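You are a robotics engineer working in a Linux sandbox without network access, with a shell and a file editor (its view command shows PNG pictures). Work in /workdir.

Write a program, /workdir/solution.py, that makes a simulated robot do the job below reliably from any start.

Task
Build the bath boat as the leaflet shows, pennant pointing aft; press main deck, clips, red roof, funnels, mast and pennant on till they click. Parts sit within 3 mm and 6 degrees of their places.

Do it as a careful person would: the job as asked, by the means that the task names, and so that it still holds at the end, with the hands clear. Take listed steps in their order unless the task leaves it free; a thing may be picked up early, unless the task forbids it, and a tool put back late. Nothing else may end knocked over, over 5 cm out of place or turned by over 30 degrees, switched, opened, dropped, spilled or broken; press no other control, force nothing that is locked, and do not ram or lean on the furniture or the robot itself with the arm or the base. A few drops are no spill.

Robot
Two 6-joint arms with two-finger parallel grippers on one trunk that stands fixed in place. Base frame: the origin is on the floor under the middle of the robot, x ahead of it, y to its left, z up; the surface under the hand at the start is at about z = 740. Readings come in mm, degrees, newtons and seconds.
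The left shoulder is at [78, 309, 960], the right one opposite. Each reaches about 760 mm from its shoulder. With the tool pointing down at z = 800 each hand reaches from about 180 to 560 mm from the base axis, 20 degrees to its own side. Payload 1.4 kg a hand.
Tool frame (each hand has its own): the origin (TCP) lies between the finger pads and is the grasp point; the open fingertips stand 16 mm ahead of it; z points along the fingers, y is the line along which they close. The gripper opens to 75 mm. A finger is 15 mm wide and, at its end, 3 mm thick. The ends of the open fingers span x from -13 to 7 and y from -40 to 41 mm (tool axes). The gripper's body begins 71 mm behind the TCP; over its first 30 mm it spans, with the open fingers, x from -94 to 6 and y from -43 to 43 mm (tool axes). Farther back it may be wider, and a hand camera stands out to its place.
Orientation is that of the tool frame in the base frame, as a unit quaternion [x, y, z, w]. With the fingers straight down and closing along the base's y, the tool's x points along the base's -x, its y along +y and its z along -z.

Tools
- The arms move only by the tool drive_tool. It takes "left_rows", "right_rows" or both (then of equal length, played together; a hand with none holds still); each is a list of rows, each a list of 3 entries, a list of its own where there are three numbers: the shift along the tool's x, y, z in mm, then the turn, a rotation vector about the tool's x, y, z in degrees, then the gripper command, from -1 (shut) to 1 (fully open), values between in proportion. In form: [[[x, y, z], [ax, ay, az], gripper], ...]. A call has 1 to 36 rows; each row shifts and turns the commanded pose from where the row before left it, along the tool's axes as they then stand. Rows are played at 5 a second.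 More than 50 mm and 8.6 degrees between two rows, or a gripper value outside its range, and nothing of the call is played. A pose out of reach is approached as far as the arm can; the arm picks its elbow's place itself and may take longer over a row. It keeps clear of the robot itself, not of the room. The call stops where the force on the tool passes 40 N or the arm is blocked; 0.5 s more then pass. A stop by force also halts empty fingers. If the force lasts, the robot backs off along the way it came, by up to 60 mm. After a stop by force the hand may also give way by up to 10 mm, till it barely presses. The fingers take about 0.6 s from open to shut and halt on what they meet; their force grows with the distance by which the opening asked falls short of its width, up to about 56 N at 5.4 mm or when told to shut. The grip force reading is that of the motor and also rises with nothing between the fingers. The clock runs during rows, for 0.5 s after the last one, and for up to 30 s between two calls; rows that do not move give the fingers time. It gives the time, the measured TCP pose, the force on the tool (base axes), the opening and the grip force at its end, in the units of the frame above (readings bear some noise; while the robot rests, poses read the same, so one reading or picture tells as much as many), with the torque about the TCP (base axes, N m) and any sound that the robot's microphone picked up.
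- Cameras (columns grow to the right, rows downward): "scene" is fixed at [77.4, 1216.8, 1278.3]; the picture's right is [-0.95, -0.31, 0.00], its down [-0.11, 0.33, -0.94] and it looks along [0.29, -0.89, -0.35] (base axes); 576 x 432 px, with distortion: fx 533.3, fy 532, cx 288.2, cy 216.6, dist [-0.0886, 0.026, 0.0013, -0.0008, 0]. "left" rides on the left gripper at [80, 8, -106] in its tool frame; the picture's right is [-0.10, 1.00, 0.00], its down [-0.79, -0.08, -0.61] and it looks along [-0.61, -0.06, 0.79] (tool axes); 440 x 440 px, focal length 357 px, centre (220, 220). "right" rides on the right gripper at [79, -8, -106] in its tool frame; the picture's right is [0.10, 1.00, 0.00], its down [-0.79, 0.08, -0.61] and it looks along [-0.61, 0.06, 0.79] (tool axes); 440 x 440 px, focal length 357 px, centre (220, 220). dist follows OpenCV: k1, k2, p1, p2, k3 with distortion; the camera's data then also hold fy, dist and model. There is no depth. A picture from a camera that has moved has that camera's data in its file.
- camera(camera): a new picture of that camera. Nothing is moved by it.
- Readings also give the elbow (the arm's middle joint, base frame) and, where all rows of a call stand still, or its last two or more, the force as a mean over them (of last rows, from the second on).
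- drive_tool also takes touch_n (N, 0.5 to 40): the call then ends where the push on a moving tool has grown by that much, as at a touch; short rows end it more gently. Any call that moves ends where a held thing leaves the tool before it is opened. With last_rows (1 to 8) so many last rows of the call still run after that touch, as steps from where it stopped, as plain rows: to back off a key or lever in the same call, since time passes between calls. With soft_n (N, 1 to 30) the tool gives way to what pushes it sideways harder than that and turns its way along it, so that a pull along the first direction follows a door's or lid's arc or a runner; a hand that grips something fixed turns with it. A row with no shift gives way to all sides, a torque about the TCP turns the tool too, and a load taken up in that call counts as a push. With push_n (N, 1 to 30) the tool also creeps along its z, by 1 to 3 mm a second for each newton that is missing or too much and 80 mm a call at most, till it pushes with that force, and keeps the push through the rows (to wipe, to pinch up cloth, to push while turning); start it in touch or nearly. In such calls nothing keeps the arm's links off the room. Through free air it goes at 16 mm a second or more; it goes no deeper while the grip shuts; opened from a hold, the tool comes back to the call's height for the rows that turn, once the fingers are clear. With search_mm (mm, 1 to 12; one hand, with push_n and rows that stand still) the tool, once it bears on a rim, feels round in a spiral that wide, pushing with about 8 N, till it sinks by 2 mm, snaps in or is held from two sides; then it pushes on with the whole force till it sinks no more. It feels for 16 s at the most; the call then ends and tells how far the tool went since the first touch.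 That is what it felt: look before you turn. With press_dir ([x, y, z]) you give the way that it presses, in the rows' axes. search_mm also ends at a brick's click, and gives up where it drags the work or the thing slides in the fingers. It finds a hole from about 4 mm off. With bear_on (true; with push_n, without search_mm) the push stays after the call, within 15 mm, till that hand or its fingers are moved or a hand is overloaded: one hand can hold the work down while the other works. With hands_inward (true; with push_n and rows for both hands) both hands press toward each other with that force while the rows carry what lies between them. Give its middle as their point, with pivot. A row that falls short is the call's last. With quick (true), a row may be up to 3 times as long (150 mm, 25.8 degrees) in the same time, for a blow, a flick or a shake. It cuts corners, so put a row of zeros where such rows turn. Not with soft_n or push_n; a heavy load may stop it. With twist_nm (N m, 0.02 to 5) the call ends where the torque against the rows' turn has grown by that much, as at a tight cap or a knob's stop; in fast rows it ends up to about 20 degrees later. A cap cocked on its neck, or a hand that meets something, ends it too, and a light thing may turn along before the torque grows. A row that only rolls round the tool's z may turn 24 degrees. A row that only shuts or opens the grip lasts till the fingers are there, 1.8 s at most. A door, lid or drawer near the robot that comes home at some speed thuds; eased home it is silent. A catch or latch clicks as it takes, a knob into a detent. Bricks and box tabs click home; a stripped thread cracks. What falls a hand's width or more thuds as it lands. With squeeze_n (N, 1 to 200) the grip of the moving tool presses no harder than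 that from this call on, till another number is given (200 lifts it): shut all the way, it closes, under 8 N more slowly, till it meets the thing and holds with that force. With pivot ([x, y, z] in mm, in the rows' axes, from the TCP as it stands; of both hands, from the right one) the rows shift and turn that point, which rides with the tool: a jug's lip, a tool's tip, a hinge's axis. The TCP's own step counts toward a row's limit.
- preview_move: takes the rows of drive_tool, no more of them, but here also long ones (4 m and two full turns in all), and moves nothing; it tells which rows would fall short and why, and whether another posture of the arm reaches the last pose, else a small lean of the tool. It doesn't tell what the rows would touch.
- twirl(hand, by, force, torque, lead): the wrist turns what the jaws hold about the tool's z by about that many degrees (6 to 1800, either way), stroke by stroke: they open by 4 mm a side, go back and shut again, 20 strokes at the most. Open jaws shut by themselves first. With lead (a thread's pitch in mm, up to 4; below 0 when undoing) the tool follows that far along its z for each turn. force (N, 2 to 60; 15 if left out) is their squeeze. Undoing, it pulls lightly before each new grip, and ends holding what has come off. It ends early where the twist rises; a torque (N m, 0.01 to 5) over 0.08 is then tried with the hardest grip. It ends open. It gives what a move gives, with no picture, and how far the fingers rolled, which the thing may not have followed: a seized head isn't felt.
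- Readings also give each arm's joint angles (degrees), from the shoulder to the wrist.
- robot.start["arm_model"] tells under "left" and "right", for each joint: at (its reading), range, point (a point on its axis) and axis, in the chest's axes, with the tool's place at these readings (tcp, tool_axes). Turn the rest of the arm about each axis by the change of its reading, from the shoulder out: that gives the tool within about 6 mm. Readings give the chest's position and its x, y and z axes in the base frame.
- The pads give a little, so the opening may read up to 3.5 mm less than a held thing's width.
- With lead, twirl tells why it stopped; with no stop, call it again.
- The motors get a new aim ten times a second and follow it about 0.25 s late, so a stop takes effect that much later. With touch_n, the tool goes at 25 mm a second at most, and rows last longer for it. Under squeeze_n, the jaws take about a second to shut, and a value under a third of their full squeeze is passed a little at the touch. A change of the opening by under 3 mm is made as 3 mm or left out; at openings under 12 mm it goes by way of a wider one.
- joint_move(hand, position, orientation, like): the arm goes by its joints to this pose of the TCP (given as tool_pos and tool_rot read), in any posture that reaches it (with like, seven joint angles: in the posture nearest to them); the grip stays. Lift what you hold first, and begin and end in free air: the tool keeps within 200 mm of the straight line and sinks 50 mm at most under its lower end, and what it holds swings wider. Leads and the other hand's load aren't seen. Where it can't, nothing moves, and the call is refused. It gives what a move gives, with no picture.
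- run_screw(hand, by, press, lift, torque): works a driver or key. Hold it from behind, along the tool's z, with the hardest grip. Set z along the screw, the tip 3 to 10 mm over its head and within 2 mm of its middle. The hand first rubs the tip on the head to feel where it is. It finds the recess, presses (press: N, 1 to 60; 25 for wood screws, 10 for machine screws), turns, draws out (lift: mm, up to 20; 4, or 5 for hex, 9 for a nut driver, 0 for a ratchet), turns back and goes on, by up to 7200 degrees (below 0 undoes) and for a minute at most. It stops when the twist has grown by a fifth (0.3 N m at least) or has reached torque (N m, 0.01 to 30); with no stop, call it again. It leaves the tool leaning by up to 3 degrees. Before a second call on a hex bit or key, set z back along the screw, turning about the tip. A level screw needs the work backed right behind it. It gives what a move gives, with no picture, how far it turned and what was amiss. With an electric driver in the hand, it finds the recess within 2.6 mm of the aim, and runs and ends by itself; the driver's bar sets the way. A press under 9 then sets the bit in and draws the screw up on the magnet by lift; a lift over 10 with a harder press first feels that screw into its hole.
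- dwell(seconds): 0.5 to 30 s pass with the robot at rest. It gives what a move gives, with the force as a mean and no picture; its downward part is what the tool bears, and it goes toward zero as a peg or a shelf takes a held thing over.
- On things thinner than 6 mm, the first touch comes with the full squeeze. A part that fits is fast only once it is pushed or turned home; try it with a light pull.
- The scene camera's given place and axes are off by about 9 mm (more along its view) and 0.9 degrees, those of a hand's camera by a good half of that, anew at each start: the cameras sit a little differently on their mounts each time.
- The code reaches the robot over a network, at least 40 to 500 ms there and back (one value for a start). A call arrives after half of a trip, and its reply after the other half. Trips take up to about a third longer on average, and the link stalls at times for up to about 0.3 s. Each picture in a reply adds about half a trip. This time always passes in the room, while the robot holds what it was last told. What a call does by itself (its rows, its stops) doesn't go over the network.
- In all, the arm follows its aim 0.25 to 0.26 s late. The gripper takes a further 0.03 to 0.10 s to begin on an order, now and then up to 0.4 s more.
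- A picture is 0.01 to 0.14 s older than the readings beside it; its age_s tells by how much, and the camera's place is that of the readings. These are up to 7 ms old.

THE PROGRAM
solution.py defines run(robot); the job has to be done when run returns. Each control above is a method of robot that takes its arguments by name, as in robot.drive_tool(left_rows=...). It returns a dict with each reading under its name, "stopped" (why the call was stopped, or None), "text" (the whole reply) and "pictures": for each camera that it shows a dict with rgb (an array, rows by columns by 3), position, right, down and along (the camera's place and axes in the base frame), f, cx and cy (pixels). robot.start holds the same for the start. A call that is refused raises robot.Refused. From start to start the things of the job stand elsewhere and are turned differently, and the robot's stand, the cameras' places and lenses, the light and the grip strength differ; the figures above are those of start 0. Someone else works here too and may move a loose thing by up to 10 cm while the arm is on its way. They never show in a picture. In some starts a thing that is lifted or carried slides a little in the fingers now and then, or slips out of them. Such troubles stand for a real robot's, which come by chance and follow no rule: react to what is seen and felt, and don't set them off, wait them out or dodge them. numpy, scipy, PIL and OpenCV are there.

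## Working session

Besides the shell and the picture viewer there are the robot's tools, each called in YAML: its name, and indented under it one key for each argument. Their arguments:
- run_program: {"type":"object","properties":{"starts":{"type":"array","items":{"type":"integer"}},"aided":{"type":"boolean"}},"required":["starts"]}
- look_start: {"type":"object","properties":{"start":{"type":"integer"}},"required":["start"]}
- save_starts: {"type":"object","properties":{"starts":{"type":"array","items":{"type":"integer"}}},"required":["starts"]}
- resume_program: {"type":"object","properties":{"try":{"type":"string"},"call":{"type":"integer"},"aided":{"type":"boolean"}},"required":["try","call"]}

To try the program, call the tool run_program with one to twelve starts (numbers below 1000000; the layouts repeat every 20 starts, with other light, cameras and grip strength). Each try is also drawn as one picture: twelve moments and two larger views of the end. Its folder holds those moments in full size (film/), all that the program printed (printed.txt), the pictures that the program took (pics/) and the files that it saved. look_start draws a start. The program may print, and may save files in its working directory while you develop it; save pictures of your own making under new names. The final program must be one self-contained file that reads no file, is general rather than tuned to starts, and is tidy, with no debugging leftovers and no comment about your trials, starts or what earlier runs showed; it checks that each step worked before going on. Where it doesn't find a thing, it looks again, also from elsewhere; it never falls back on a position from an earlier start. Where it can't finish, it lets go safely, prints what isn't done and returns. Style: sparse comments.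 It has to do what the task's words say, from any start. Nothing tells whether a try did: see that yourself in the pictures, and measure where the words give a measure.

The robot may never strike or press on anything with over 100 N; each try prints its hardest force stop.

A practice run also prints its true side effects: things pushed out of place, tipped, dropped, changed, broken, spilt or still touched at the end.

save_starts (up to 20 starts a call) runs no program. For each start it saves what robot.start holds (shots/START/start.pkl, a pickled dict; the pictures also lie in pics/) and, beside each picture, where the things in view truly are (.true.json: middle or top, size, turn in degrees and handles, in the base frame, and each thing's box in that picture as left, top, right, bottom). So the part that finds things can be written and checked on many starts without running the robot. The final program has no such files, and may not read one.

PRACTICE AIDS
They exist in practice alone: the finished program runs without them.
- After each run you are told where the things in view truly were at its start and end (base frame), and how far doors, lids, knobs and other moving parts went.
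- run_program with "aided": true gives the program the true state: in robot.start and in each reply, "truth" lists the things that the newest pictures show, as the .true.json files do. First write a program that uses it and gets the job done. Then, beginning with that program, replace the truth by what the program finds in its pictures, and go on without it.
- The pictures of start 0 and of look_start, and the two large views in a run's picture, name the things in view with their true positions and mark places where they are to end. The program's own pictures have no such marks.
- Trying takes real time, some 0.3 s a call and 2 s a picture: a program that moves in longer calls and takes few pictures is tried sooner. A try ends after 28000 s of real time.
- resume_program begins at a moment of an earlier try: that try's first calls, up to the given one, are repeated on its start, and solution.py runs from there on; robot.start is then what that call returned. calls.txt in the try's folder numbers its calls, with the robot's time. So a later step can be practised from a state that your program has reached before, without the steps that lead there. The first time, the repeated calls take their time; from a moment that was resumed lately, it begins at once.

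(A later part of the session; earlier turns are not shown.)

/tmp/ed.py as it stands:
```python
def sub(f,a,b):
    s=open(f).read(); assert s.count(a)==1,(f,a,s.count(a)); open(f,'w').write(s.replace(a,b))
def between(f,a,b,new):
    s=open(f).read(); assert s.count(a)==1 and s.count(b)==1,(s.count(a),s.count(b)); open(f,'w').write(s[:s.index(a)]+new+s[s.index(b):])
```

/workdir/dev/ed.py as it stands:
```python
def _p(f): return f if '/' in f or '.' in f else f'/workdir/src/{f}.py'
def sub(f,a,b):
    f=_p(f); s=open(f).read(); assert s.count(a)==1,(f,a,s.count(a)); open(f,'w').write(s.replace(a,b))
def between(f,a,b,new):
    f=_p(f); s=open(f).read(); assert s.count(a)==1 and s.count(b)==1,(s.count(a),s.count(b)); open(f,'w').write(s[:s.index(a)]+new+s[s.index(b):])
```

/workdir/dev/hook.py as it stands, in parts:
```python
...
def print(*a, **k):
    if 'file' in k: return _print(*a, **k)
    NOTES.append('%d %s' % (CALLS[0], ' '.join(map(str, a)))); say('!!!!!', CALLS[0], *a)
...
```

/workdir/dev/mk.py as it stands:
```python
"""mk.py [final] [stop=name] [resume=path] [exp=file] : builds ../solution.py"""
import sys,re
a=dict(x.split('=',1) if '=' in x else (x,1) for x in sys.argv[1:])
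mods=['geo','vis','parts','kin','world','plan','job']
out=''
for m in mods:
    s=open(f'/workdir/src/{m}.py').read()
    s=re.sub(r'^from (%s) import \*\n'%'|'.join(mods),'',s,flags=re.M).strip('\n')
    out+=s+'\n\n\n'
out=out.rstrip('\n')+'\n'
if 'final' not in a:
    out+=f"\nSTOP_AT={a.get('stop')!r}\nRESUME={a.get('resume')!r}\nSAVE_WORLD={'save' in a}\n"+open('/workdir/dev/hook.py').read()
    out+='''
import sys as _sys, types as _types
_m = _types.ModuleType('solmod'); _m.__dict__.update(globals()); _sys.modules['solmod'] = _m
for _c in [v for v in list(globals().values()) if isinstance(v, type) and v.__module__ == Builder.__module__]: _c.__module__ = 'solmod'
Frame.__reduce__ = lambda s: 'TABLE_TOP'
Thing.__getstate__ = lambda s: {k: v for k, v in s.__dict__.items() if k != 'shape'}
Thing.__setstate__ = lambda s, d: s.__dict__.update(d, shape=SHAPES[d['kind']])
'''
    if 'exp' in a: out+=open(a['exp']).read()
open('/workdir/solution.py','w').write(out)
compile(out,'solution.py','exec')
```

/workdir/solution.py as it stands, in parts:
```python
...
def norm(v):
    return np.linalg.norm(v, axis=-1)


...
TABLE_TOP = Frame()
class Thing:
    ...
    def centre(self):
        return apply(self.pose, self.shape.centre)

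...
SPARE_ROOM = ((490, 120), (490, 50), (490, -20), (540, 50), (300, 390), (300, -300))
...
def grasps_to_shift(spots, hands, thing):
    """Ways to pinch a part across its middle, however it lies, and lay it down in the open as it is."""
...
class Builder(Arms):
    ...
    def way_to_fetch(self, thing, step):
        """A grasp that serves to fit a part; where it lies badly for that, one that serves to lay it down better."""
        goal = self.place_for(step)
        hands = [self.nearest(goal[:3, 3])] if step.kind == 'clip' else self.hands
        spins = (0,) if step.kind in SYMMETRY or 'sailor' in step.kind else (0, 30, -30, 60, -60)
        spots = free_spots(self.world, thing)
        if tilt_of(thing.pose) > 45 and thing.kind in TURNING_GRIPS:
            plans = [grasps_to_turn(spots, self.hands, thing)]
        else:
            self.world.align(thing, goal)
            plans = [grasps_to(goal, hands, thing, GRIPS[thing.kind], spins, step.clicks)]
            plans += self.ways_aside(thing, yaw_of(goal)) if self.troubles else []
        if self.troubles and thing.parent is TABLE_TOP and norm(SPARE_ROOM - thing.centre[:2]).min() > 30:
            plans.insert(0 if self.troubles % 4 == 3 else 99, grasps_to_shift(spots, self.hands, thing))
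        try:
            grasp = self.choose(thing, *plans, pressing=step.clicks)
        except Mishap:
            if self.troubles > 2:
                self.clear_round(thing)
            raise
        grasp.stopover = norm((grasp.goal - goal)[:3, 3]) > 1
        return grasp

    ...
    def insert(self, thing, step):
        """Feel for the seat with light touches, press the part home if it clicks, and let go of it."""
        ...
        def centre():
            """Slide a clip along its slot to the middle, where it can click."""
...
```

```bash
cd /workdir; export OMP_NUM_THREADS=1 OPENBLAS_NUM_THREADS=1; cp -r src dev/src_ctx15a; python3 - <<'E'
import sys; sys.path.insert(0,'/workdir/dev')
from ed import *
sub('job','''        if self.troubles and thing.parent is TABLE_TOP and norm(SPARE_ROOM - thing.centre[:2]).min() > 30:
            plans.insert(0 if self.troubles % 4 == 3 else 99, grasps_to_shift(spots, self.hands, thing))
''','''        if self.troubles and norm(SPARE_ROOM - thing.centre[:2]).min() > 30:
            plans += [grasps_to_shift(spots, self.hands, thing)] * (thing.parent is TABLE_TOP)
            plans = plans[::-1] if self.troubles % 4 == 3 else plans
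''')
E
python3 dev/mk.py final; python3 dev/tidy.py; wc solution.py; head -30 solution.py; cp solution.py dev/final_068.py
```

```text
unused ['run', '_', '__contains__']
keys ['_rows'] 2140 lines
  2139  13855 108822 solution.py
from collections import namedtuple
from contextlib import suppress
from copy import copy
from functools import cached_property
from itertools import product

import cv2
import numpy as np
from scipy.spatial import ConvexHull, cKDTree
from scipy.spatial.transform import Rotation


def rot(axis, degrees):
    return Rotation.from_euler(axis, degrees, degrees=True).as_matrix()


def pose(R=None, p=(0, 0, 0)):
    T = np.eye(4)
    T[:3, 3] = p
    if R is not None:
        T[:3, :3] = R
    return T


def at(x=0.0, y=0.0, z=0.0, yaw=0.0):
    return pose(rot('z', yaw), (x, y, z))


def inv(T):
    return pose(T[:3, :3].T, -T[:3, :3].T @ T[:3, 3])
```

run_program:
  starts: [109,110,111,112,113,114,115,116,117,118,119,120]

```text
start 109: the program ran to its end; ended at 1029 s after 755 calls; force stops 0; side effects: none; picture: runs/068_start109/film.png
truly, at the start (base frame, mm): boat hull middle [555.0, 66.0, 762.0], turned -87.0 degrees; ballast weight middle [423.0, 450.0, 755.0], turned -90.0 degrees; clockwork motor middle [423.0, 365.0, 757.0], turned -90.0 degrees; paddle wheel middle [450.0, 272.0, 775.0], turned -90.0 degrees; saloon cabin middle [500.0, 450.0, 760.0], turned -90.0 degrees; sun deck middle [645.0, -170.0, 757.0], turned -90.0 degrees; wheelhouse middle [645.0, -265.0, 758.0], turned -90.0 degrees; life ring middle [570.0, -340.0, 749.0], turned -90.0 degrees; funnel crown middle [495.0, -150.0, 752.0], turned -90.0 degrees; funnel crown middle [495.0, -210.0, 752.0], turned -90.0 degrees; blue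 sailor middle [423.0, -330.0, 767.0], turned -90.0 degrees; green sailor middle [423.0, -160.0, 767.0], turned -90.0 degrees; orange sailor middle [423.0, -245.0, 767.0], turned -90.0 degrees; boat deck middle [627.0, 363.0, 755.0], turned -90.0 degrees; axle clip middle [530.0, 385.0, 756.0], turned -90.0 degrees; axle clip middle [530.0, 325.0, 756.0], turned -90.0 degrees
truly, at the end (base frame, mm): boat hull middle [368.0, 53.0, 762.0], turned -90.0 degrees; paddle wheel middle [369.0, 180.0, 770.0], turned -90.0 degrees; saloon cabin middle [368.0, 62.0, 794.0], turned -90.0 degrees; sun deck middle [369.0, 62.0, 816.0], turned -90.0 degrees; wheelhouse middle [368.0, 41.0, 829.0], turned -91.0 degrees; life ring middle [369.0, 84.0, 820.0], turned -90.0 degrees; funnel crown middle [340.0, -2.0, 842.0], turned -91.0 degrees; funnel crown middle [396.0, -2.0, 842.0], turned -90.0 degrees; blue sailor middle [341.0, 129.0, 801.0], turned -90.0 degrees; green sailor middle [396.0, 129.0, 801.0], turned -89.0 degrees; orange sailor middle [367.0, -34.0, 801.0], turned -89.0 degrees; boat deck middle [368.0, 32.0, 785.0], turned -90.0 degrees; axle clip middle [409.0, 180.0, 784.0], turned -89.0 degrees; axle clip middle [329.0, 180.0, 784.0], turned -89.0 degrees; wheelhouse roof middle [368.0, 41.0, 843.0], turned -91.0 degrees; funnel middle [396.0, -2.0, 812.0], turned -90.0 degrees
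The boat is built.

start 110: the program ran to its end; ended at 1060 s after 664 calls; force stops 0; side effects: none; picture: runs/068_start110/film.png
truly, at the start (base frame, mm): boat hull middle [547.0, 62.0, 762.0], turned -82.0 degrees; ballast weight middle [423.0, 450.0, 755.0], turned -90.0 degrees; clockwork motor middle [423.0, 365.0, 757.0], turned -90.0 degrees; paddle wheel middle [450.0, 272.0, 775.0], turned -90.0 degrees; saloon cabin middle [500.0, 450.0, 760.0], turned -90.0 degrees; sun deck middle [645.0, -170.0, 757.0], turned -90.0 degrees; wheelhouse middle [645.0, -265.0, 758.0], turned -90.0 degrees; life ring middle [570.0, -340.0, 749.0], turned -90.0 degrees; funnel crown middle [495.0, -150.0, 752.0], turned -90.0 degrees; funnel crown middle [495.0, -210.0, 752.0], turned -90.0 degrees; blue sailor middle [423.0, -330.0, 767.0], turned -90.0 degrees; green sailor middle [423.0, -160.0, 767.0], turned -90.0 degrees; orange sailor middle [423.0, -245.0, 767.0], turned -90.0 degrees; boat deck middle [627.0, 363.0, 755.0], turned -90.0 degrees; axle clip middle [530.0, 385.0, 756.0], turned -90.0 degrees; axle clip middle [530.0, 325.0, 756.0], turned -90.0 degrees
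truly, at the end (base frame, mm): boat hull middle [358.0, 42.0, 762.0], turned -90.0 degrees; paddle wheel middle [357.0, 169.0, 770.0], turned -89.0 degrees; saloon cabin middle [359.0, 52.0, 794.0], turned -90.0 degrees; sun deck middle [359.0, 52.0, 816.0], turned -90.0 degrees; wheelhouse middle [360.0, 32.0, 829.0], turned -90.0 degrees; life ring middle [358.0, 74.0, 820.0], turned -90.0 degrees; funnel crown middle [387.0, -13.0, 842.0], turned -90.0 degrees; funnel crown middle [331.0, -13.0, 842.0], turned -90.0 degrees; blue sailor middle [329.0, 118.0, 801.0], turned -90.0 degrees; green sailor middle [386.0, 119.0, 801.0], turned -90.0 degrees; orange sailor middle [358.0, -45.0, 801.0], turned -90.0 degrees; boat deck middle [358.0, 21.0, 785.0], turned -90.0 degrees; axle clip middle [397.0, 170.0, 784.0], turned -89.0 degrees; axle clip middle [317.0, 169.0, 784.0], turned -90.0 degrees; wheelhouse roof middle [360.0, 32.0, 843.0], turned -90.0 degrees; funnel middle [330.0, -13.0, 812.0], turned -90.0 degrees
Trouble: the fingers missed the wheelhouse
Trouble: the wheelhouse is not where it was
The boat is built.

start 111: the program ran to its end; ended at 869 s after 674 calls; force stops 0; side effects: none; picture: runs/068_start111/film.png
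truly, at the start (base frame, mm): boat hull middle [512.0, 54.0, 762.0], turned -98.0 degrees; ballast weight middle [407.0, 446.0, 755.0], turned -90.0 degrees; clockwork motor middle [407.0, 361.0, 757.0], turned -90.0 degrees; paddle wheel middle [435.0, 269.0, 775.0], turned -90.0 degrees; saloon cabin middle [484.0, 447.0, 760.0], turned -90.0 degrees; sun deck middle [632.0, -173.0, 757.0], turned -90.0 degrees; wheelhouse middle [632.0, -268.0, 758.0], turned -90.0 degrees; life ring middle [558.0, -343.0, 749.0], turned -90.0 degrees; funnel crown middle [482.0, -154.0, 752.0], turned -90.0 degrees; funnel crown middle [482.0, -214.0, 752.0], turned -90.0 degrees; blue sailor middle [410.0, -334.0, 767.0], turned -90.0 degrees; green sailor middle [410.0, -164.0, 767.0], turned -90.0 degrees; orange sailor middle [410.0, -249.0, 767.0], turned -90.0 degrees; boat deck middle [612.0, 361.0, 755.0], turned -90.0 degrees; axle clip middle [514.0, 382.0, 756.0], turned -90.0 degrees; axle clip middle [515.0, 322.0, 756.0], turned -90.0 degrees
truly, at the end (base frame, mm): boat hull middle [364.0, 52.0, 762.0], turned -89.0 degrees; paddle wheel middle [361.0, 179.0, 770.0], turned -89.0 degrees; saloon cabin middle [364.0, 63.0, 794.0], turned -89.0 degrees; sun deck middle [364.0, 63.0, 816.0], turned -89.0 degrees; wheelhouse middle [364.0, 43.0, 829.0], turned -89.0 degrees; life ring middle [365.0, 85.0, 820.0], turned -89.0 degrees; funnel crown middle [393.0, -2.0, 842.0], turned -89.0 degrees; funnel crown middle [337.0, -4.0, 842.0], turned -89.0 degrees; blue sailor middle [334.0, 127.0, 801.0], turned -89.0 degrees; green sailor middle [390.0, 129.0, 801.0], turned -91.0 degrees; orange sailor middle [365.0, -34.0, 801.0], turned -89.0 degrees; boat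 deck middle [364.0, 31.0, 785.0], turned -89.0 degrees; axle clip middle [321.0, 178.0, 784.0], turned -89.0 degrees; axle clip middle [401.0, 180.0, 784.0], turned -88.0 degrees; wheelhouse roof middle [364.0, 43.0, 843.0], turned -89.0 degrees; funnel middle [336.0, -3.0, 812.0], turned -88.0 degrees
The boat is built.

start 112: the program ran to its end; ended at 895 s after 663 calls; force stops 0; side effects: none; picture: runs/068_start112/film.png
truly, at the start (base frame, mm): boat hull middle [555.0, 63.0, 762.0], turned -97.0 degrees; ballast weight middle [415.0, 449.0, 755.0], turned -89.0 degrees; clockwork motor middle [416.0, 364.0, 757.0], turned -89.0 degrees; paddle wheel middle [445.0, 272.0, 775.0], turned -89.0 degrees; saloon cabin middle [492.0, 450.0, 760.0], turned -89.0 degrees; sun deck middle [647.0, -167.0, 757.0], turned -89.0 degrees; wheelhouse middle [648.0, -262.0, 758.0], turned -89.0 degrees; life ring middle [575.0, -339.0, 749.0], turned -89.0 degrees; funnel crown middle [497.0, -150.0, 752.0], turned -89.0 degrees; funnel crown middle [498.0, -210.0, 752.0], turned -89.0 degrees; blue sailor middle [427.0, -331.0, 767.0], turned -89.0 degrees; green sailor middle [425.0, -161.0, 767.0], turned -89.0 degrees; orange sailor middle [426.0, -246.0, 767.0], turned -89.0 degrees; boat deck middle [620.0, 366.0, 755.0], turned -89.0 degrees; axle clip middle [523.0, 386.0, 756.0], turned -89.0 degrees; axle clip middle [524.0, 326.0, 756.0], turned -89.0 degrees
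truly, at the end (base frame, mm): boat hull middle [361.0, 51.0, 762.0], turned -89.0 degrees; paddle wheel middle [359.0, 178.0, 770.0], turned -89.0 degrees; saloon cabin middle [362.0, 62.0, 794.0], turned -89.0 degrees; sun deck middle [362.0, 62.0, 816.0], turned -89.0 degrees; wheelhouse middle [363.0, 43.0, 829.0], turned -90.0 degrees; life ring middle [362.0, 85.0, 820.0], turned -89.0 degrees; funnel crown middle [334.0, -4.0, 842.0], turned -89.0 degrees; funnel crown middle [391.0, -3.0, 842.0], turned -88.0 degrees; blue sailor middle [332.0, 127.0, 801.0], turned -89.0 degrees; green sailor middle [388.0, 128.0, 801.0], turned -89.0 degrees; orange sailor middle [362.0, -35.0, 801.0], turned -89.0 degrees; boat deck middle [362.0, 30.0, 785.0], turned -89.0 degrees; axle clip middle [399.0, 179.0, 784.0], turned -88.0 degrees; axle clip middle [319.0, 178.0, 784.0], turned -89.0 degrees; wheelhouse roof middle [363.0, 43.0, 843.0], turned -90.0 degrees; funnel middle [390.0, -3.0, 812.0], turned -88.0 degrees
The boat is built.

start 113: the program ran to its end; ended at 1120 s after 715 calls; force stops 0; side effects: none; picture: runs/068_start113/film.png
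truly, at the start (base frame, mm): boat hull middle [531.0, 55.0, 762.0], turned -91.0 degrees; ballast weight middle [416.0, 449.0, 755.0], turned -89.0 degrees; clockwork motor middle [418.0, 364.0, 757.0], turned -89.0 degrees; paddle wheel middle [448.0, 272.0, 775.0], turned -89.0 degrees; saloon cabin middle [493.0, 451.0, 760.0], turned -89.0 degrees; sun deck middle [654.0, -166.0, 757.0], turned -89.0 degrees; wheelhouse middle [656.0, -261.0, 758.0], turned -89.0 degrees; life ring middle [583.0, -337.0, 749.0], turned -89.0 degrees; funnel crown middle [503.0, -149.0, 752.0], turned -89.0 degrees; funnel crown middle [505.0, -209.0, 752.0], turned -89.0 degrees; orange sailor middle [434.0, -246.0, 767.0], turned -88.0 degrees; boat deck middle [623.0, 367.0, 755.0], turned -89.0 degrees; axle clip middle [525.0, 386.0, 756.0], turned -89.0 degrees; axle clip middle [527.0, 326.0, 756.0], turned -89.0 degrees; wheelhouse roof middle [658.0, -336.0, 751.0], turned -89.0 degrees; funnel middle [578.0, -148.0, 778.0], turned -89.0 degrees
truly, at the end (base frame, mm): boat hull middle [359.0, 48.0, 762.0], turned -89.0 degrees; saloon cabin middle [359.0, 59.0, 794.0], turned -89.0 degrees; sun deck middle [360.0, 59.0, 816.0], turned -89.0 degrees; wheelhouse middle [361.0, 40.0, 829.0], turned -89.0 degrees; life ring middle [359.0, 82.0, 820.0], turned -57.0 degrees; funnel crown middle [333.0, -8.0, 842.0], turned -88.0 degrees; funnel crown middle [388.0, -6.0, 842.0], turned -87.0 degrees; blue sailor middle [330.0, 124.0, 801.0], turned -88.0 degrees; green sailor middle [386.0, 125.0, 801.0], turned -86.0 degrees; orange sailor middle [361.0, -38.0, 801.0], turned -87.0 degrees; boat deck middle [359.0, 27.0, 785.0], turned -89.0 degrees; axle clip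 middle [396.0, 176.0, 784.0], turned -88.0 degrees; wheelhouse roof middle [361.0, 40.0, 843.0], turned -89.0 degrees; funnel middle [388.0, -6.0, 812.0], turned -86.0 degrees; funnel middle [332.0, -7.0, 812.0], turned -87.0 degrees; mast middle [362.0, -72.0, 821.0], turned -87.0 degrees
The boat is built.

start 114: the program ran to its end; ended at 940 s after 686 calls; force stops 0; side effects: none; picture: runs/068_start114/film.png
truly, at the start (base frame, mm): boat hull middle [517.0, 65.0, 762.0], turned -89.0 degrees; ballast weight middle [423.0, 450.0, 755.0], turned -90.0 degrees; clockwork motor middle [423.0, 365.0, 757.0], turned -90.0 degrees; paddle wheel middle [450.0, 272.0, 775.0], turned -90.0 degrees; saloon cabin middle [500.0, 450.0, 760.0], turned -90.0 degrees; sun deck middle [645.0, -170.0, 757.0], turned -90.0 degrees; wheelhouse middle [645.0, -265.0, 758.0], turned -90.0 degrees; life ring middle [570.0, -340.0, 749.0], turned -90.0 degrees; funnel crown middle [495.0, -150.0, 752.0], turned -90.0 degrees; funnel crown middle [495.0, -210.0, 752.0], turned -90.0 degrees; blue sailor middle [423.0, -330.0, 767.0], turned -90.0 degrees; green sailor middle [423.0, -160.0, 767.0], turned -90.0 degrees; orange sailor middle [423.0, -245.0, 767.0], turned -90.0 degrees; boat deck middle [627.0, 363.0, 755.0], turned -90.0 degrees; axle clip middle [530.0, 385.0, 756.0], turned -90.0 degrees; axle clip middle [530.0, 325.0, 756.0], turned -90.0 degrees
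truly, at the end (base frame, mm): boat hull middle [362.0, 48.0, 762.0], turned -90.0 degrees; paddle wheel middle [363.0, 174.0, 770.0], turned -90.0 degrees; saloon cabin middle [362.0, 58.0, 794.0], turned -90.0 degrees; sun deck middle [362.0, 58.0, 816.0], turned -89.0 degrees; wheelhouse middle [363.0, 38.0, 829.0], turned -89.0 degrees; life ring middle [362.0, 81.0, 820.0], turned -91.0 degrees; funnel crown middle [334.0, -7.0, 842.0], turned -90.0 degrees; funnel crown middle [390.0, -7.0, 842.0], turned -90.0 degrees; blue sailor middle [334.0, 123.0, 801.0], turned -90.0 degrees; green sailor middle [390.0, 124.0, 801.0], turned -86.0 degrees; orange sailor middle [362.0, -38.0, 801.0], turned -91.0 degrees; boat deck middle [362.0, 27.0, 785.0], turned -90.0 degrees; axle clip middle [322.0, 175.0, 784.0], turned -90.0 degrees; axle clip middle [402.0, 175.0, 784.0], turned -89.0 degrees; wheelhouse roof middle [363.0, 38.0, 843.0], turned -89.0 degrees; funnel middle [334.0, -7.0, 812.0], turned -91.0 degrees
The boat is built.

start 115: the program ran to its end; ended at 952 s after 687 calls; force stops 0; side effects: none; picture: runs/068_start115/film.png
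truly, at the start (base frame, mm): boat hull middle [526.0, 52.0, 762.0], turned -93.0 degrees; ballast weight middle [422.0, 447.0, 755.0], turned -90.0 degrees; clockwork motor middle [422.0, 362.0, 757.0], turned -90.0 degrees; paddle wheel middle [449.0, 269.0, 775.0], turned -90.0 degrees; saloon cabin middle [499.0, 447.0, 760.0], turned -90.0 degrees; sun deck middle [644.0, -173.0, 757.0], turned -90.0 degrees; wheelhouse middle [645.0, -268.0, 758.0], turned -90.0 degrees; life ring middle [570.0, -343.0, 749.0], turned -90.0 degrees; funnel crown middle [494.0, -153.0, 752.0], turned -90.0 degrees; funnel crown middle [494.0, -213.0, 752.0], turned -90.0 degrees; green sailor middle [422.0, -164.0, 767.0], turned -90.0 degrees; orange sailor middle [422.0, -249.0, 767.0], turned -90.0 degrees; boat deck middle [626.0, 360.0, 755.0], turned -90.0 degrees; axle clip middle [529.0, 382.0, 756.0], turned -90.0 degrees; axle clip middle [529.0, 322.0, 756.0], turned -90.0 degrees; wheelhouse roof middle [645.0, -343.0, 751.0], turned -90.0 degrees
truly, at the end (base frame, mm): boat hull middle [363.0, 48.0, 762.0], turned -90.0 degrees; paddle wheel middle [362.0, 175.0, 770.0], turned -90.0 degrees; saloon cabin middle [364.0, 59.0, 794.0], turned -90.0 degrees; sun deck middle [364.0, 59.0, 816.0], turned -90.0 degrees; wheelhouse middle [365.0, 39.0, 829.0], turned -90.0 degrees; life ring middle [365.0, 82.0, 820.0], turned -90.0 degrees; funnel crown middle [391.0, -7.0, 842.0], turned -90.0 degrees; funnel crown middle [335.0, -7.0, 842.0], turned -91.0 degrees; blue sailor middle [335.0, 123.0, 801.0], turned -91.0 degrees; green sailor middle [391.0, 124.0, 801.0], turned -90.0 degrees; orange sailor middle [363.0, -40.0, 801.0], turned -90.0 degrees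; boat deck middle [363.0, 27.0, 785.0], turned -90.0 degrees; axle clip middle [402.0, 175.0, 784.0], turned -89.0 degrees; wheelhouse roof middle [365.0, 39.0, 843.0], turned -90.0 degrees; funnel middle [391.0, -7.0, 812.0], turned -90.0 degrees; funnel middle [335.0, -7.0, 812.0], turned -89.0 degrees
The boat is built.

start 116: the program ran to its end; ended at 1066 s after 751 calls; force stops 0; side effects: none; picture: runs/068_start116/film.png
truly, at the start (base frame, mm): boat hull middle [518.0, 57.0, 762.0], turned -90.0 degrees; ballast weight middle [405.0, 449.0, 755.0], turned -89.0 degrees; clockwork motor middle [406.0, 364.0, 757.0], turned -89.0 degrees; paddle wheel middle [434.0, 272.0, 775.0], turned -89.0 degrees; saloon cabin middle [482.0, 450.0, 760.0], turned -89.0 degrees; sun deck middle [634.0, -169.0, 757.0], turned -89.0 degrees; wheelhouse middle [635.0, -264.0, 758.0], turned -89.0 degrees; life ring middle [561.0, -339.0, 749.0], turned -89.0 degrees; funnel crown middle [484.0, -150.0, 752.0], turned -89.0 degrees; funnel crown middle [484.0, -210.0, 752.0], turned -89.0 degrees; blue sailor middle [413.0, -331.0, 767.0], turned -89.0 degrees; green sailor middle [412.0, -161.0, 767.0], turned -89.0 degrees; orange sailor middle [412.0, -246.0, 767.0], turned -89.0 degrees; boat deck middle [610.0, 365.0, 755.0], turned -89.0 degrees; axle clip middle [513.0, 385.0, 756.0], turned -89.0 degrees; axle clip middle [513.0, 325.0, 756.0], turned -89.0 degrees
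truly, at the end (base frame, mm): boat hull middle [369.0, 48.0, 762.0], turned -90.0 degrees; paddle wheel middle [370.0, 175.0, 770.0], turned -91.0 degrees; saloon cabin middle [369.0, 58.0, 794.0], turned -91.0 degrees; sun deck middle [369.0, 58.0, 816.0], turned -90.0 degrees; wheelhouse middle [369.0, 38.0, 829.0], turned -91.0 degrees; life ring middle [370.0, 80.0, 820.0], turned -90.0 degrees; funnel crown middle [341.0, -7.0, 842.0], turned -90.0 degrees; funnel crown middle [397.0, -7.0, 842.0], turned -91.0 degrees; blue sailor middle [341.0, 124.0, 801.0], turned -91.0 degrees; green sailor middle [397.0, 124.0, 801.0], turned -90.0 degrees; orange sailor middle [369.0, -39.0, 801.0], turned -91.0 degrees; boat deck middle [369.0, 27.0, 785.0], turned -91.0 degrees; axle clip middle [330.0, 176.0, 784.0], turned -91.0 degrees; axle clip middle [410.0, 175.0, 784.0], turned -90.0 degrees; wheelhouse roof middle [369.0, 38.0, 843.0], turned -91.0 degrees; funnel middle [340.0, -6.0, 812.0], turned -89.0 degrees
Trouble: the ballast is not where it was
The boat is built.

start 117: the program ran to its end; ended at 960 s after 705 calls; force stops 0; side effects: none; picture: runs/068_start117/film.png
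truly, at the start (base frame, mm): boat hull middle [561.0, 54.0, 762.0], turned -83.0 degrees; clockwork motor middle [423.0, 365.0, 757.0], turned -90.0 degrees; paddle wheel middle [450.0, 272.0, 775.0], turned -90.0 degrees; sun deck middle [645.0, -170.0, 757.0], turned -90.0 degrees; wheelhouse middle [645.0, -265.0, 758.0], turned -90.0 degrees; life ring middle [570.0, -340.0, 749.0], turned -90.0 degrees; funnel crown middle [495.0, -150.0, 752.0], turned -90.0 degrees; funnel crown middle [495.0, -210.0, 752.0], turned -90.0 degrees; blue sailor middle [423.0, -330.0, 767.0], turned -90.0 degrees; green sailor middle [423.0, -160.0, 767.0], turned -90.0 degrees; orange sailor middle [423.0, -245.0, 767.0], turned -90.0 degrees; boat deck middle [627.0, 363.0, 755.0], turned -90.0 degrees; axle clip middle [530.0, 385.0, 756.0], turned -90.0 degrees; axle clip middle [530.0, 325.0, 756.0], turned -90.0 degrees; wheelhouse roof middle [645.0, -340.0, 751.0], turned -90.0 degrees; funnel middle [570.0, -150.0, 778.0], turned -90.0 degrees
truly, at the end (base frame, mm): boat hull middle [353.0, 44.0, 762.0], turned -88.0 degrees; paddle wheel middle [348.0, 171.0, 770.0], turned -88.0 degrees; saloon cabin middle [352.0, 55.0, 794.0], turned -88.0 degrees; sun deck middle [352.0, 55.0, 816.0], turned -88.0 degrees; wheelhouse middle [353.0, 36.0, 829.0], turned -88.0 degrees; life ring middle [351.0, 76.0, 820.0], turned -118.0 degrees; funnel crown middle [327.0, -12.0, 842.0], turned -88.0 degrees; funnel crown middle [383.0, -10.0, 842.0], turned -87.0 degrees; blue sailor middle [322.0, 118.0, 801.0], turned -87.0 degrees; green sailor middle [378.0, 121.0, 801.0], turned -87.0 degrees; orange sailor middle [356.0, -43.0, 801.0], turned -88.0 degrees; boat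 deck middle [353.0, 23.0, 785.0], turned -88.0 degrees; axle clip middle [389.0, 172.0, 784.0], turned -88.0 degrees; axle clip middle [309.0, 170.0, 784.0], turned -89.0 degrees; wheelhouse roof middle [353.0, 36.0, 843.0], turned -88.0 degrees; funnel middle [326.0, -12.0, 812.0], turned -87.0 degrees
The boat is built.

start 118: the program ran to its end; ended at 905 s after 686 calls; force stops 0; side effects: none; picture: runs/068_start118/film.png
truly, at the start (base frame, mm): boat hull middle [514.0, 57.0, 762.0], turned -86.0 degrees; ballast weight middle [438.0, 450.0, 755.0], turned -91.0 degrees; clockwork motor middle [437.0, 365.0, 757.0], turned -91.0 degrees; paddle wheel middle [463.0, 272.0, 775.0], turned -91.0 degrees; saloon cabin middle [515.0, 449.0, 760.0], turned -91.0 degrees; sun deck middle [653.0, -173.0, 757.0], turned -91.0 degrees; wheelhouse middle [652.0, -268.0, 758.0], turned -91.0 degrees; life ring middle [577.0, -342.0, 749.0], turned -91.0 degrees; funnel crown middle [504.0, -151.0, 752.0], turned -91.0 degrees; funnel crown middle [503.0, -211.0, 752.0], turned -91.0 degrees; blue sailor middle [429.0, -331.0, 767.0], turned -91.0 degrees; green sailor middle [431.0, -161.0, 767.0], turned -91.0 degrees; orange sailor middle [430.0, -246.0, 767.0], turned -91.0 degrees; boat deck middle [641.0, 361.0, 755.0], turned -91.0 degrees; axle clip middle [544.0, 383.0, 756.0], turned -91.0 degrees; axle clip middle [544.0, 323.0, 756.0], turned -91.0 degrees
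truly, at the end (base frame, mm): boat hull middle [365.0, 52.0, 762.0], turned -87.0 degrees; saloon cabin middle [364.0, 61.0, 794.0], turned -87.0 degrees; sun deck middle [364.0, 61.0, 816.0], turned -87.0 degrees; wheelhouse middle [364.0, 41.0, 829.0], turned -88.0 degrees; life ring middle [363.0, 82.0, 820.0], turned -87.0 degrees; funnel crown middle [395.0, -1.0, 842.0], turned -88.0 degrees; funnel crown middle [340.0, -4.0, 842.0], turned -88.0 degrees; blue sailor middle [333.0, 126.0, 801.0], turned -87.0 degrees; green sailor middle [389.0, 130.0, 801.0], turned -86.0 degrees; orange sailor middle [369.0, -35.0, 801.0], turned -88.0 degrees; boat deck middle [366.0, 31.0, 785.0], turned -87.0 degrees; axle clip middle [319.0, 177.0, 784.0], turned -87.0 degrees; axle clip middle [398.0, 181.0, 784.0], turned -87.0 degrees; wheelhouse roof middle [364.0, 41.0, 843.0], turned -88.0 degrees; funnel middle [339.0, -4.0, 812.0], turned -88.0 degrees; funnel middle [395.0, -1.0, 812.0], turned -87.0 degrees
The boat is built.

start 119: the program ran to its end; ended at 890 s after 654 calls; force stops 0; side effects: none; picture: runs/068_start119/film.png
truly, at the start (base frame, mm): boat hull middle [516.0, 52.0, 762.0], turned -90.0 degrees; ballast weight middle [424.0, 448.0, 755.0], turned -89.0 degrees; clockwork motor middle [425.0, 363.0, 757.0], turned -89.0 degrees; paddle wheel middle [454.0, 271.0, 775.0], turned -89.0 degrees; saloon cabin middle [501.0, 449.0, 760.0], turned -89.0 degrees; sun deck middle [655.0, -168.0, 757.0], turned -89.0 degrees; wheelhouse middle [657.0, -263.0, 758.0], turned -89.0 degrees; life ring middle [583.0, -340.0, 749.0], turned -89.0 degrees; funnel crown middle [505.0, -151.0, 752.0], turned -89.0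 degrees; funnel crown middle [506.0, -211.0, 752.0], turned -89.0 degrees; blue sailor middle [435.0, -332.0, 767.0], turned -89.0 degrees; green sailor middle [433.0, -162.0, 767.0], turned -89.0 degrees; orange sailor middle [434.0, -247.0, 767.0], turned -89.0 degrees; boat deck middle [630.0, 365.0, 755.0], turned -89.0 degrees; axle clip middle [532.0, 385.0, 756.0], turned -89.0 degrees; axle clip middle [533.0, 325.0, 756.0], turned -89.0 degrees
truly, at the end (base frame, mm): boat hull middle [360.0, 47.0, 762.0], turned -88.0 degrees; saloon cabin middle [360.0, 57.0, 794.0], turned -89.0 degrees; sun deck middle [360.0, 57.0, 816.0], turned -89.0 degrees; wheelhouse middle [361.0, 37.0, 829.0], turned -89.0 degrees; life ring middle [360.0, 78.0, 820.0], turned -89.0 degrees; funnel crown middle [390.0, -7.0, 842.0], turned -87.0 degrees; funnel crown middle [334.0, -8.0, 842.0], turned -88.0 degrees; blue sailor middle [329.0, 122.0, 801.0], turned -87.0 degrees; green sailor middle [386.0, 124.0, 801.0], turned -88.0 degrees; orange sailor middle [362.0, -40.0, 801.0], turned -87.0 degrees; boat deck middle [361.0, 26.0, 785.0], turned -88.0 degrees; axle clip middle [396.0, 176.0, 784.0], turned -88.0 degrees; wheelhouse roof middle [361.0, 37.0, 843.0], turned -89.0 degrees; funnel middle [389.0, -7.0, 812.0], turned -89.0 degrees; funnel middle [334.0, -8.0, 812.0], turned -88.0 degrees; mast middle [363.0, -72.0, 821.0], turned -88.0 degrees
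The boat is built.

start 120: the program ran to its end; ended at 1222 s after 681 calls; force stops 0; side effects: none; picture: runs/068_start120/film.png
truly, at the start (base frame, mm): boat hull middle [522.0, 53.0, 762.0], turned -91.0 degrees; ballast weight middle [423.0, 450.0, 755.0], turned -90.0 degrees; clockwork motor middle [423.0, 365.0, 757.0], turned -90.0 degrees; paddle wheel middle [450.0, 272.0, 775.0], turned -90.0 degrees; saloon cabin middle [500.0, 450.0, 760.0], turned -90.0 degrees; sun deck middle [645.0, -170.0, 757.0], turned -90.0 degrees; wheelhouse middle [645.0, -265.0, 758.0], turned -90.0 degrees; life ring middle [570.0, -340.0, 749.0], turned -90.0 degrees; funnel crown middle [495.0, -150.0, 752.0], turned -90.0 degrees; funnel crown middle [495.0, -210.0, 752.0], turned -90.0 degrees; blue sailor middle [423.0, -330.0, 767.0], turned -90.0 degrees; green sailor middle [423.0, -160.0, 767.0], turned -90.0 degrees; orange sailor middle [423.0, -245.0, 767.0], turned -90.0 degrees; boat deck middle [627.0, 363.0, 755.0], turned -90.0 degrees; axle clip middle [530.0, 385.0, 756.0], turned -90.0 degrees; axle clip middle [530.0, 325.0, 756.0], turned -90.0 degrees
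truly, at the end (base frame, mm): boat hull middle [360.0, 48.0, 762.0], turned -89.0 degrees; paddle wheel middle [357.0, 175.0, 770.0], turned -88.0 degrees; saloon cabin middle [361.0, 59.0, 794.0], turned -89.0 degrees; sun deck middle [361.0, 59.0, 816.0], turned -89.0 degrees; wheelhouse middle [362.0, 40.0, 829.0], turned -89.0 degrees; life ring middle [361.0, 82.0, 820.0], turned -88.0 degrees; funnel crown middle [389.0, -7.0, 842.0], turned -89.0 degrees; funnel crown middle [334.0, -7.0, 842.0], turned -89.0 degrees; blue sailor middle [332.0, 124.0, 801.0], turned -90.0 degrees; green sailor middle [388.0, 125.0, 801.0], turned -88.0 degrees; orange sailor middle [362.0, -38.0, 801.0], turned -88.0 degrees; boat deck middle [361.0, 27.0, 785.0], turned -89.0 degrees; axle clip middle [318.0, 175.0, 784.0], turned -88.0 degrees; axle clip middle [398.0, 176.0, 784.0], turned -88.0 degrees; wheelhouse roof middle [362.0, 40.0, 843.0], turned -89.0 degrees; funnel middle [333.0, -7.0, 812.0], turned -88.0 degrees
Trouble: the fingers missed the wheelhouse
Trouble: the wheelhouse is not where it was
The boat is built.
```

```bash
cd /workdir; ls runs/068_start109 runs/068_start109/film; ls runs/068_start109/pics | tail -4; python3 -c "
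from PIL import Image
print(Image.open('runs/068_start109/film.png').size)
import glob
for f in sorted(glob.glob('runs/068_start109/film/*'))[-3:]: print(f, Image.open(f).size)"; cat dev/pv.py; df -h /workdir | tail -1
```

```text
runs/068_start109:
calls.txt
film
film.png
pics
printed.txt
solution.py

runs/068_start109/film:
00_0s.png
01_33s.png
02_83s.png
03_120s.png
04_168s.png
05_235s.png
06_363s.png
07_507s.png
08_629s.png
09_736s.png
10_908s.png
11_1029s.png
810_left.json
810_left.png
813_right.json
813_right.png
(1280, 1000)
runs/068_start109/film/09_736s.png (640, 400)
runs/068_start109/film/10_908s.png (640, 400)
runs/068_start109/film/11_1029s.png (640, 400)
"""pv.py run first last [step] [s=] [c=]: montage of the raw pictures of a run (by picture number)"""
import sys,glob,os,cv2,numpy as np
o=dict(a.split('=') for a in sys.argv if '=' in a); a=[x for x in sys.argv[1:] if '=' not in x]
F=[f for f in sorted(glob.glob(f'/workdir/runs/{a[0]}/pics/*.png')) if int(a[1])<=int(os.path.basename(f).split('_')[0])<=int(a[2])][::int(a[3]) if a[3:] else 1]
s,c=int(o.get('s',220)),int(o.get('c',6)); ims=[]
for f in F:
    im=cv2.resize(cv2.imread(f),(s,s),interpolation=cv2.INTER_AREA); cv2.putText(im,os.path.basename(f)[:5],(3,14),0,.5,(0,255,255),1); ims.append(im)
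ims+=[ims[0]*0]*(-len(ims)%c)
cv2.imwrite('/tmp/m.png',np.vstack([np.hstack(ims[i:i+c]) for i in range(0,len(ims),c)]))
/dev/vda        252G   24G   58G  29% /
```

View /workdir/runs/068_start113/film.png

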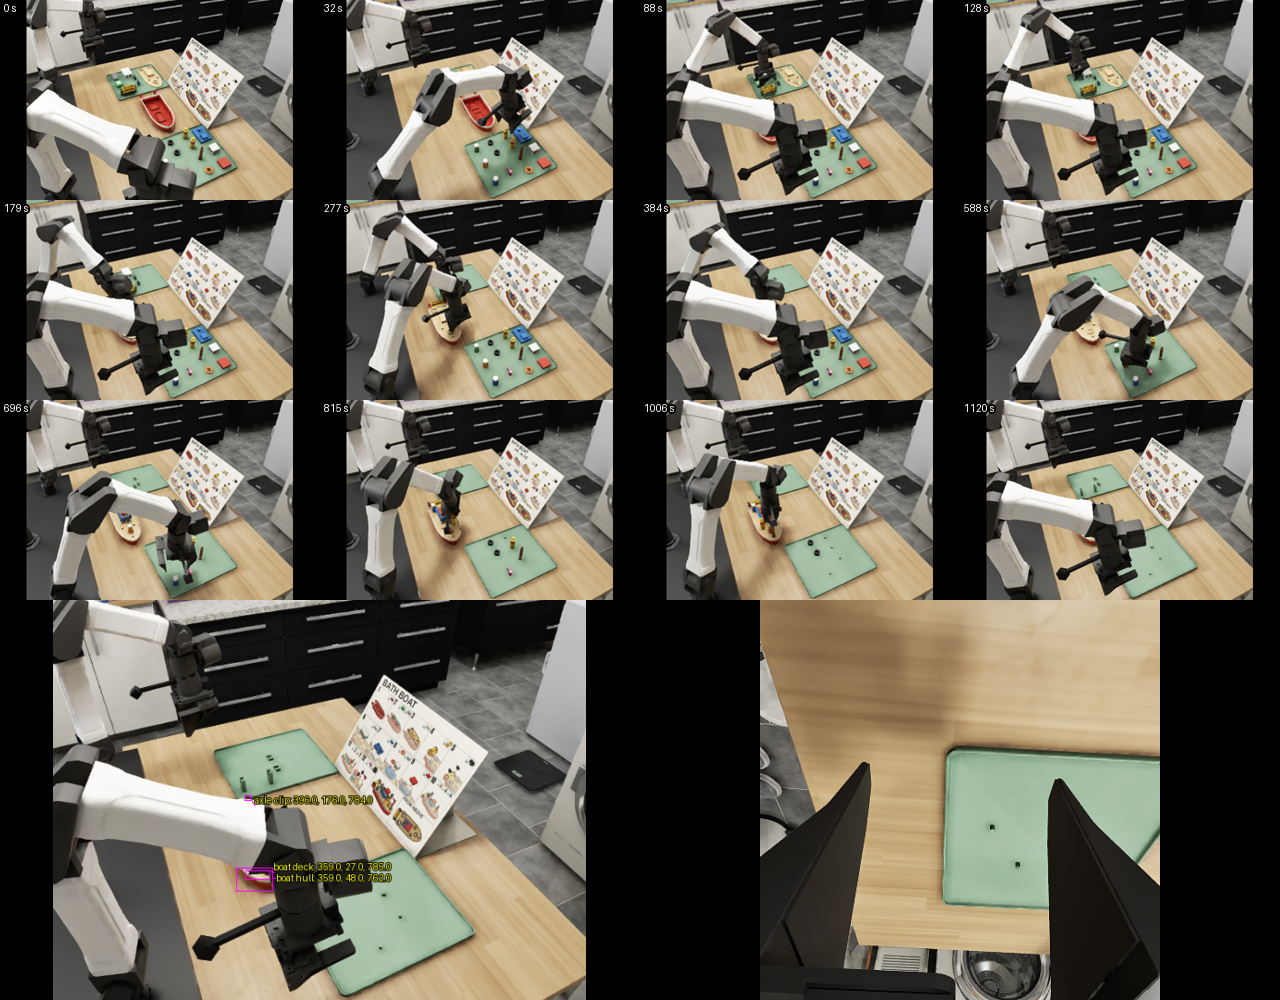

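```bash
cd /workdir; cat > dev/ends.py <<'E'
"""ends.py NNN : the last two hand pictures of each try of a run"""
import sys,glob,os,cv2,numpy as np
ims=[]
for d in sorted(glob.glob(f'/workdir/runs/{sys.argv[1]}_start*')):
    F=sorted(glob.glob(d+'/pics/*.png'),key=lambda f:int(os.path.basename(f).split('_')[0]))
    for side in ('left','right'):
        f=[x for x in F if side in x][-1]
        im=cv2.imread(f)[0:300,40:400][::-1,::-1].copy(); im=cv2.resize(im,(300,250),interpolation=cv2.INTER_AREA)
        cv2.putText(im,d.split('start')[1]+' '+side,(3,14),0,.5,(0,255,255),1); ims.append(im)
c=6; ims+=[ims[0]*0]*(-len(ims)%c)
cv2.imwrite('/tmp/m.png',np.vstack([np.hstack(ims[i:i+c]) for i in range(0,len(ims),c)]))
E
python3 dev/ends.py 068
```

```text
(no output)
```

View /tmp/m.png

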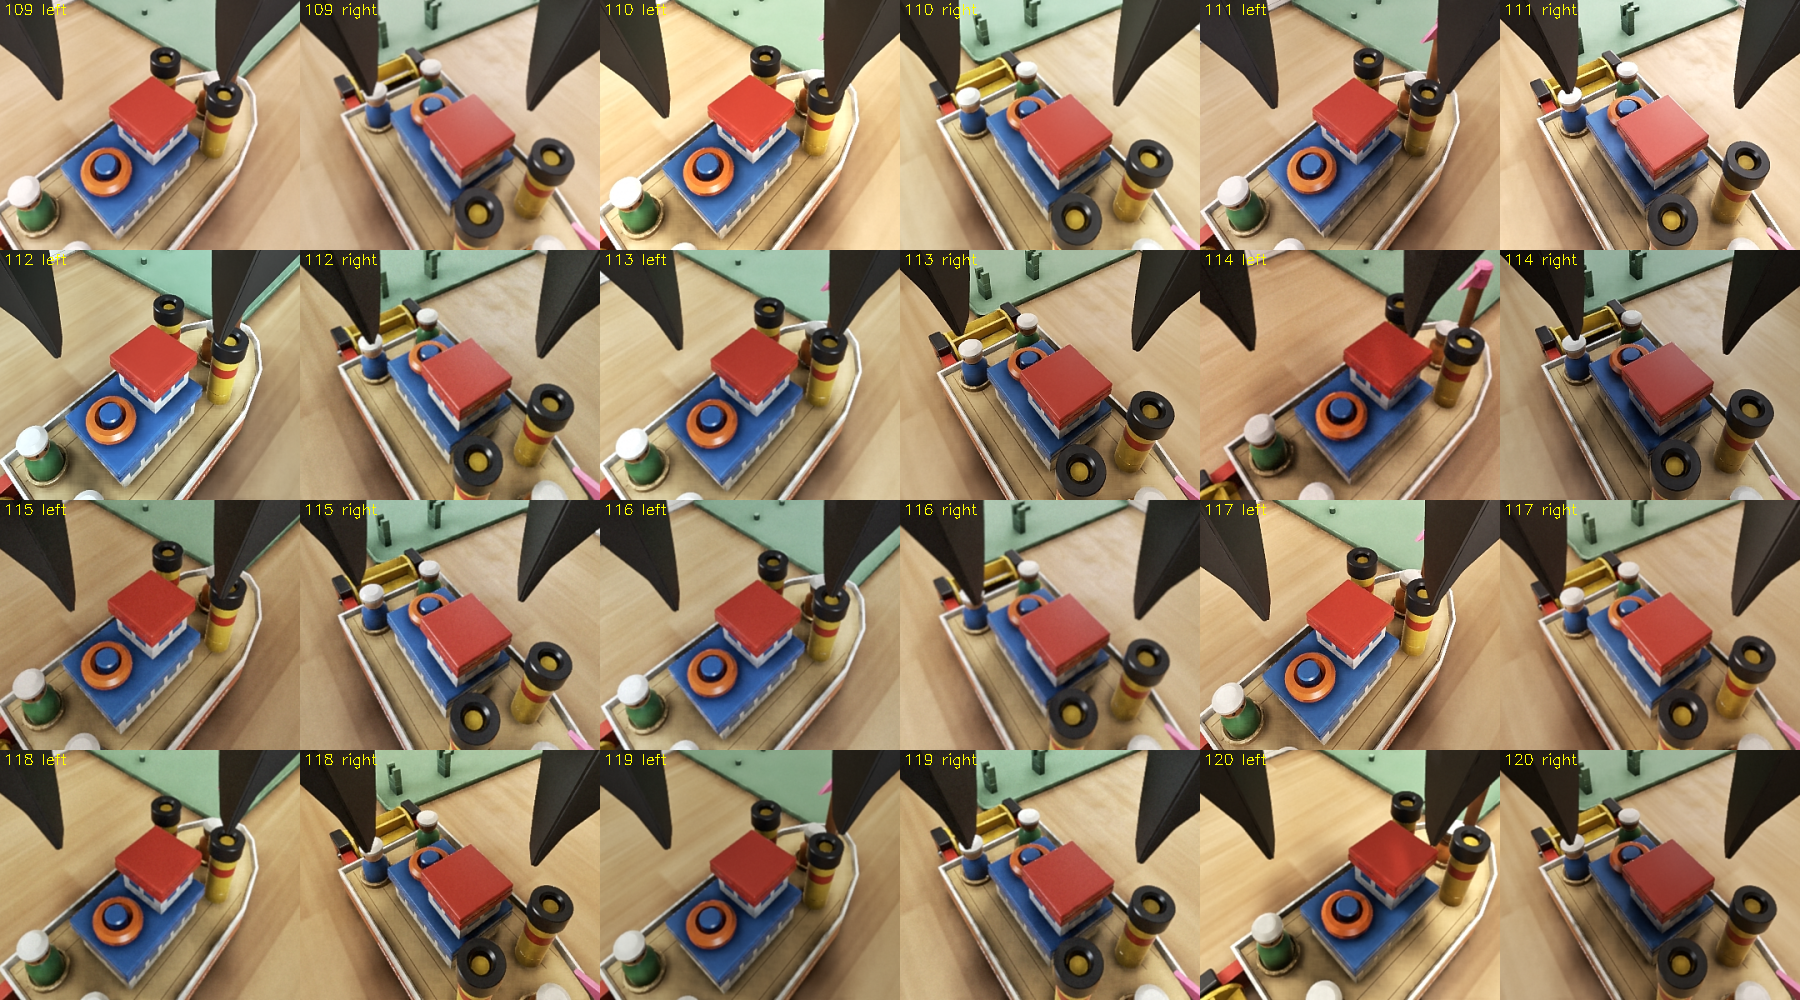

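```bash
cd /workdir; cat dev/tp.py; cat > dev/pen.py <<'E'
"""pen.py NNN : of the last pictures of each try, the one with the most pink that shows the whole pennant (after its fitting)"""
import sys,glob,os,cv2,numpy as np
ims=[]
for d in sorted(glob.glob(f'/workdir/runs/{sys.argv[1]}_start*')):
    F=sorted(glob.glob(d+'/pics/*.png'),key=lambda f:int(os.path.basename(f).split('_')[0]))[-12:]
    best=None
    for f in F:
        im=cv2.imread(f); h=cv2.cvtColor(im,cv2.COLOR_BGR2HSV)
        m=((h[...,0]>150)&(h[...,0]<174)&(h[...,1]>50)&(h[...,2]>90)).astype(np.uint8)
        m=cv2.morphologyEx(m,cv2.MORPH_OPEN,np.ones((3,3)))
        n,l,st,c=cv2.connectedComponentsWithStats(m)
        if n<2: continue
        k=1+st[1:,4].argmax(); x,y,w,hh,a=st[k]
        if min(x,y)<3 or max(x+w,y+hh)>437: a/=4
        if best is None or a>best[0]: best=(a,f,im)
    im=cv2.resize(best[2][::-1,::-1].copy(),(400,400),interpolation=cv2.INTER_AREA)
    cv2.putText(im,d.split('start')[1]+' '+os.path.basename(best[1]),(3,14),0,.5,(0,255,255),1); ims.append(im)
c=4; ims+=[ims[0]*0]*(-len(ims)%c)
cv2.imwrite('/tmp/m.png',np.vstack([np.hstack(ims[i:i+c]) for i in range(0,len(ims),c)]))
E
python3 dev/pen.py 068
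```

```text
"""tp.py RUNS : pennant and mast against their places, refitted freely in the last looks"""
import sys; sys.path.insert(0,'/workdir/src'); sys.path.insert(0,'/workdir/dev')
import glob,os
from dbg import *
np.set_printoptions(precision=1,suppress=True,linewidth=200,sign=' ')
ims=[]
for pat in sys.argv[1:]:
  for d in sorted(glob.glob('/workdir/runs/%s*/log.pkl'%pat)):
    run=os.path.basename(os.path.dirname(d)); L=[l for l in load_log(run) if 'C' in l][-14:]; out=[]; best=None
    for l in L:
        th=l['things']; k=next((k for k in th if k.startswith('pennant')),None); H=th['hull 0'][1]
        place=H@at(20.8,0,34.8)@at(98,0,4.3)@at(0,0,69.8)
        if k is None or k in l['held'] or norm((th[k][1]-place)[:3,3])>8: continue
        W=World(); h=W.hands[l['side']]; h.read=h.pose=l['C']@inv(l['mount']); h.mount=l['mount']; h.opening=l['opening']; h.warmth=np.full(30000,l['warmth'])
        v=View(W,h,cv2.imdecode(l['rgb'],1)); C=inv(l['C']); scene={'gripper':v.gripper,**{q:(SHAPES[kd],C@T) for q,(kd,T) in th.items()}}
        t=Thing('pennant',k,0)
        if v.share(t,C@place,scene)<0.8: continue
        f=v.fit([t],C@place,spread(place,(1.5,1.5,1.5,1,1,12)),scene); e=untwist(inv(place)@l['C']@f.T); sd=np.sqrt(np.linalg.inv(f.H+np.diag(np.array([1.5,1.5,1.5,1,1,12])**-2.))[5,5]) if f.H is not None else 99
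        if f.score>.55: out.append((e[5],sd,e[2]))
        if best is None or f.points>best[0]: best=(f.points,v,project(apply(f.T,[-8,0,0])))
    o=np.array(out); print(run,'n',len(o),'yaw %.1f +-%.1f dz %.1f'%(np.average(o[:,0],weights=o[:,1]**-2),np.sum(o[:,1]**-2)**-.5,np.median(o[:,2])) if len(o) else '', o[:,0] if len(o) else '')
```

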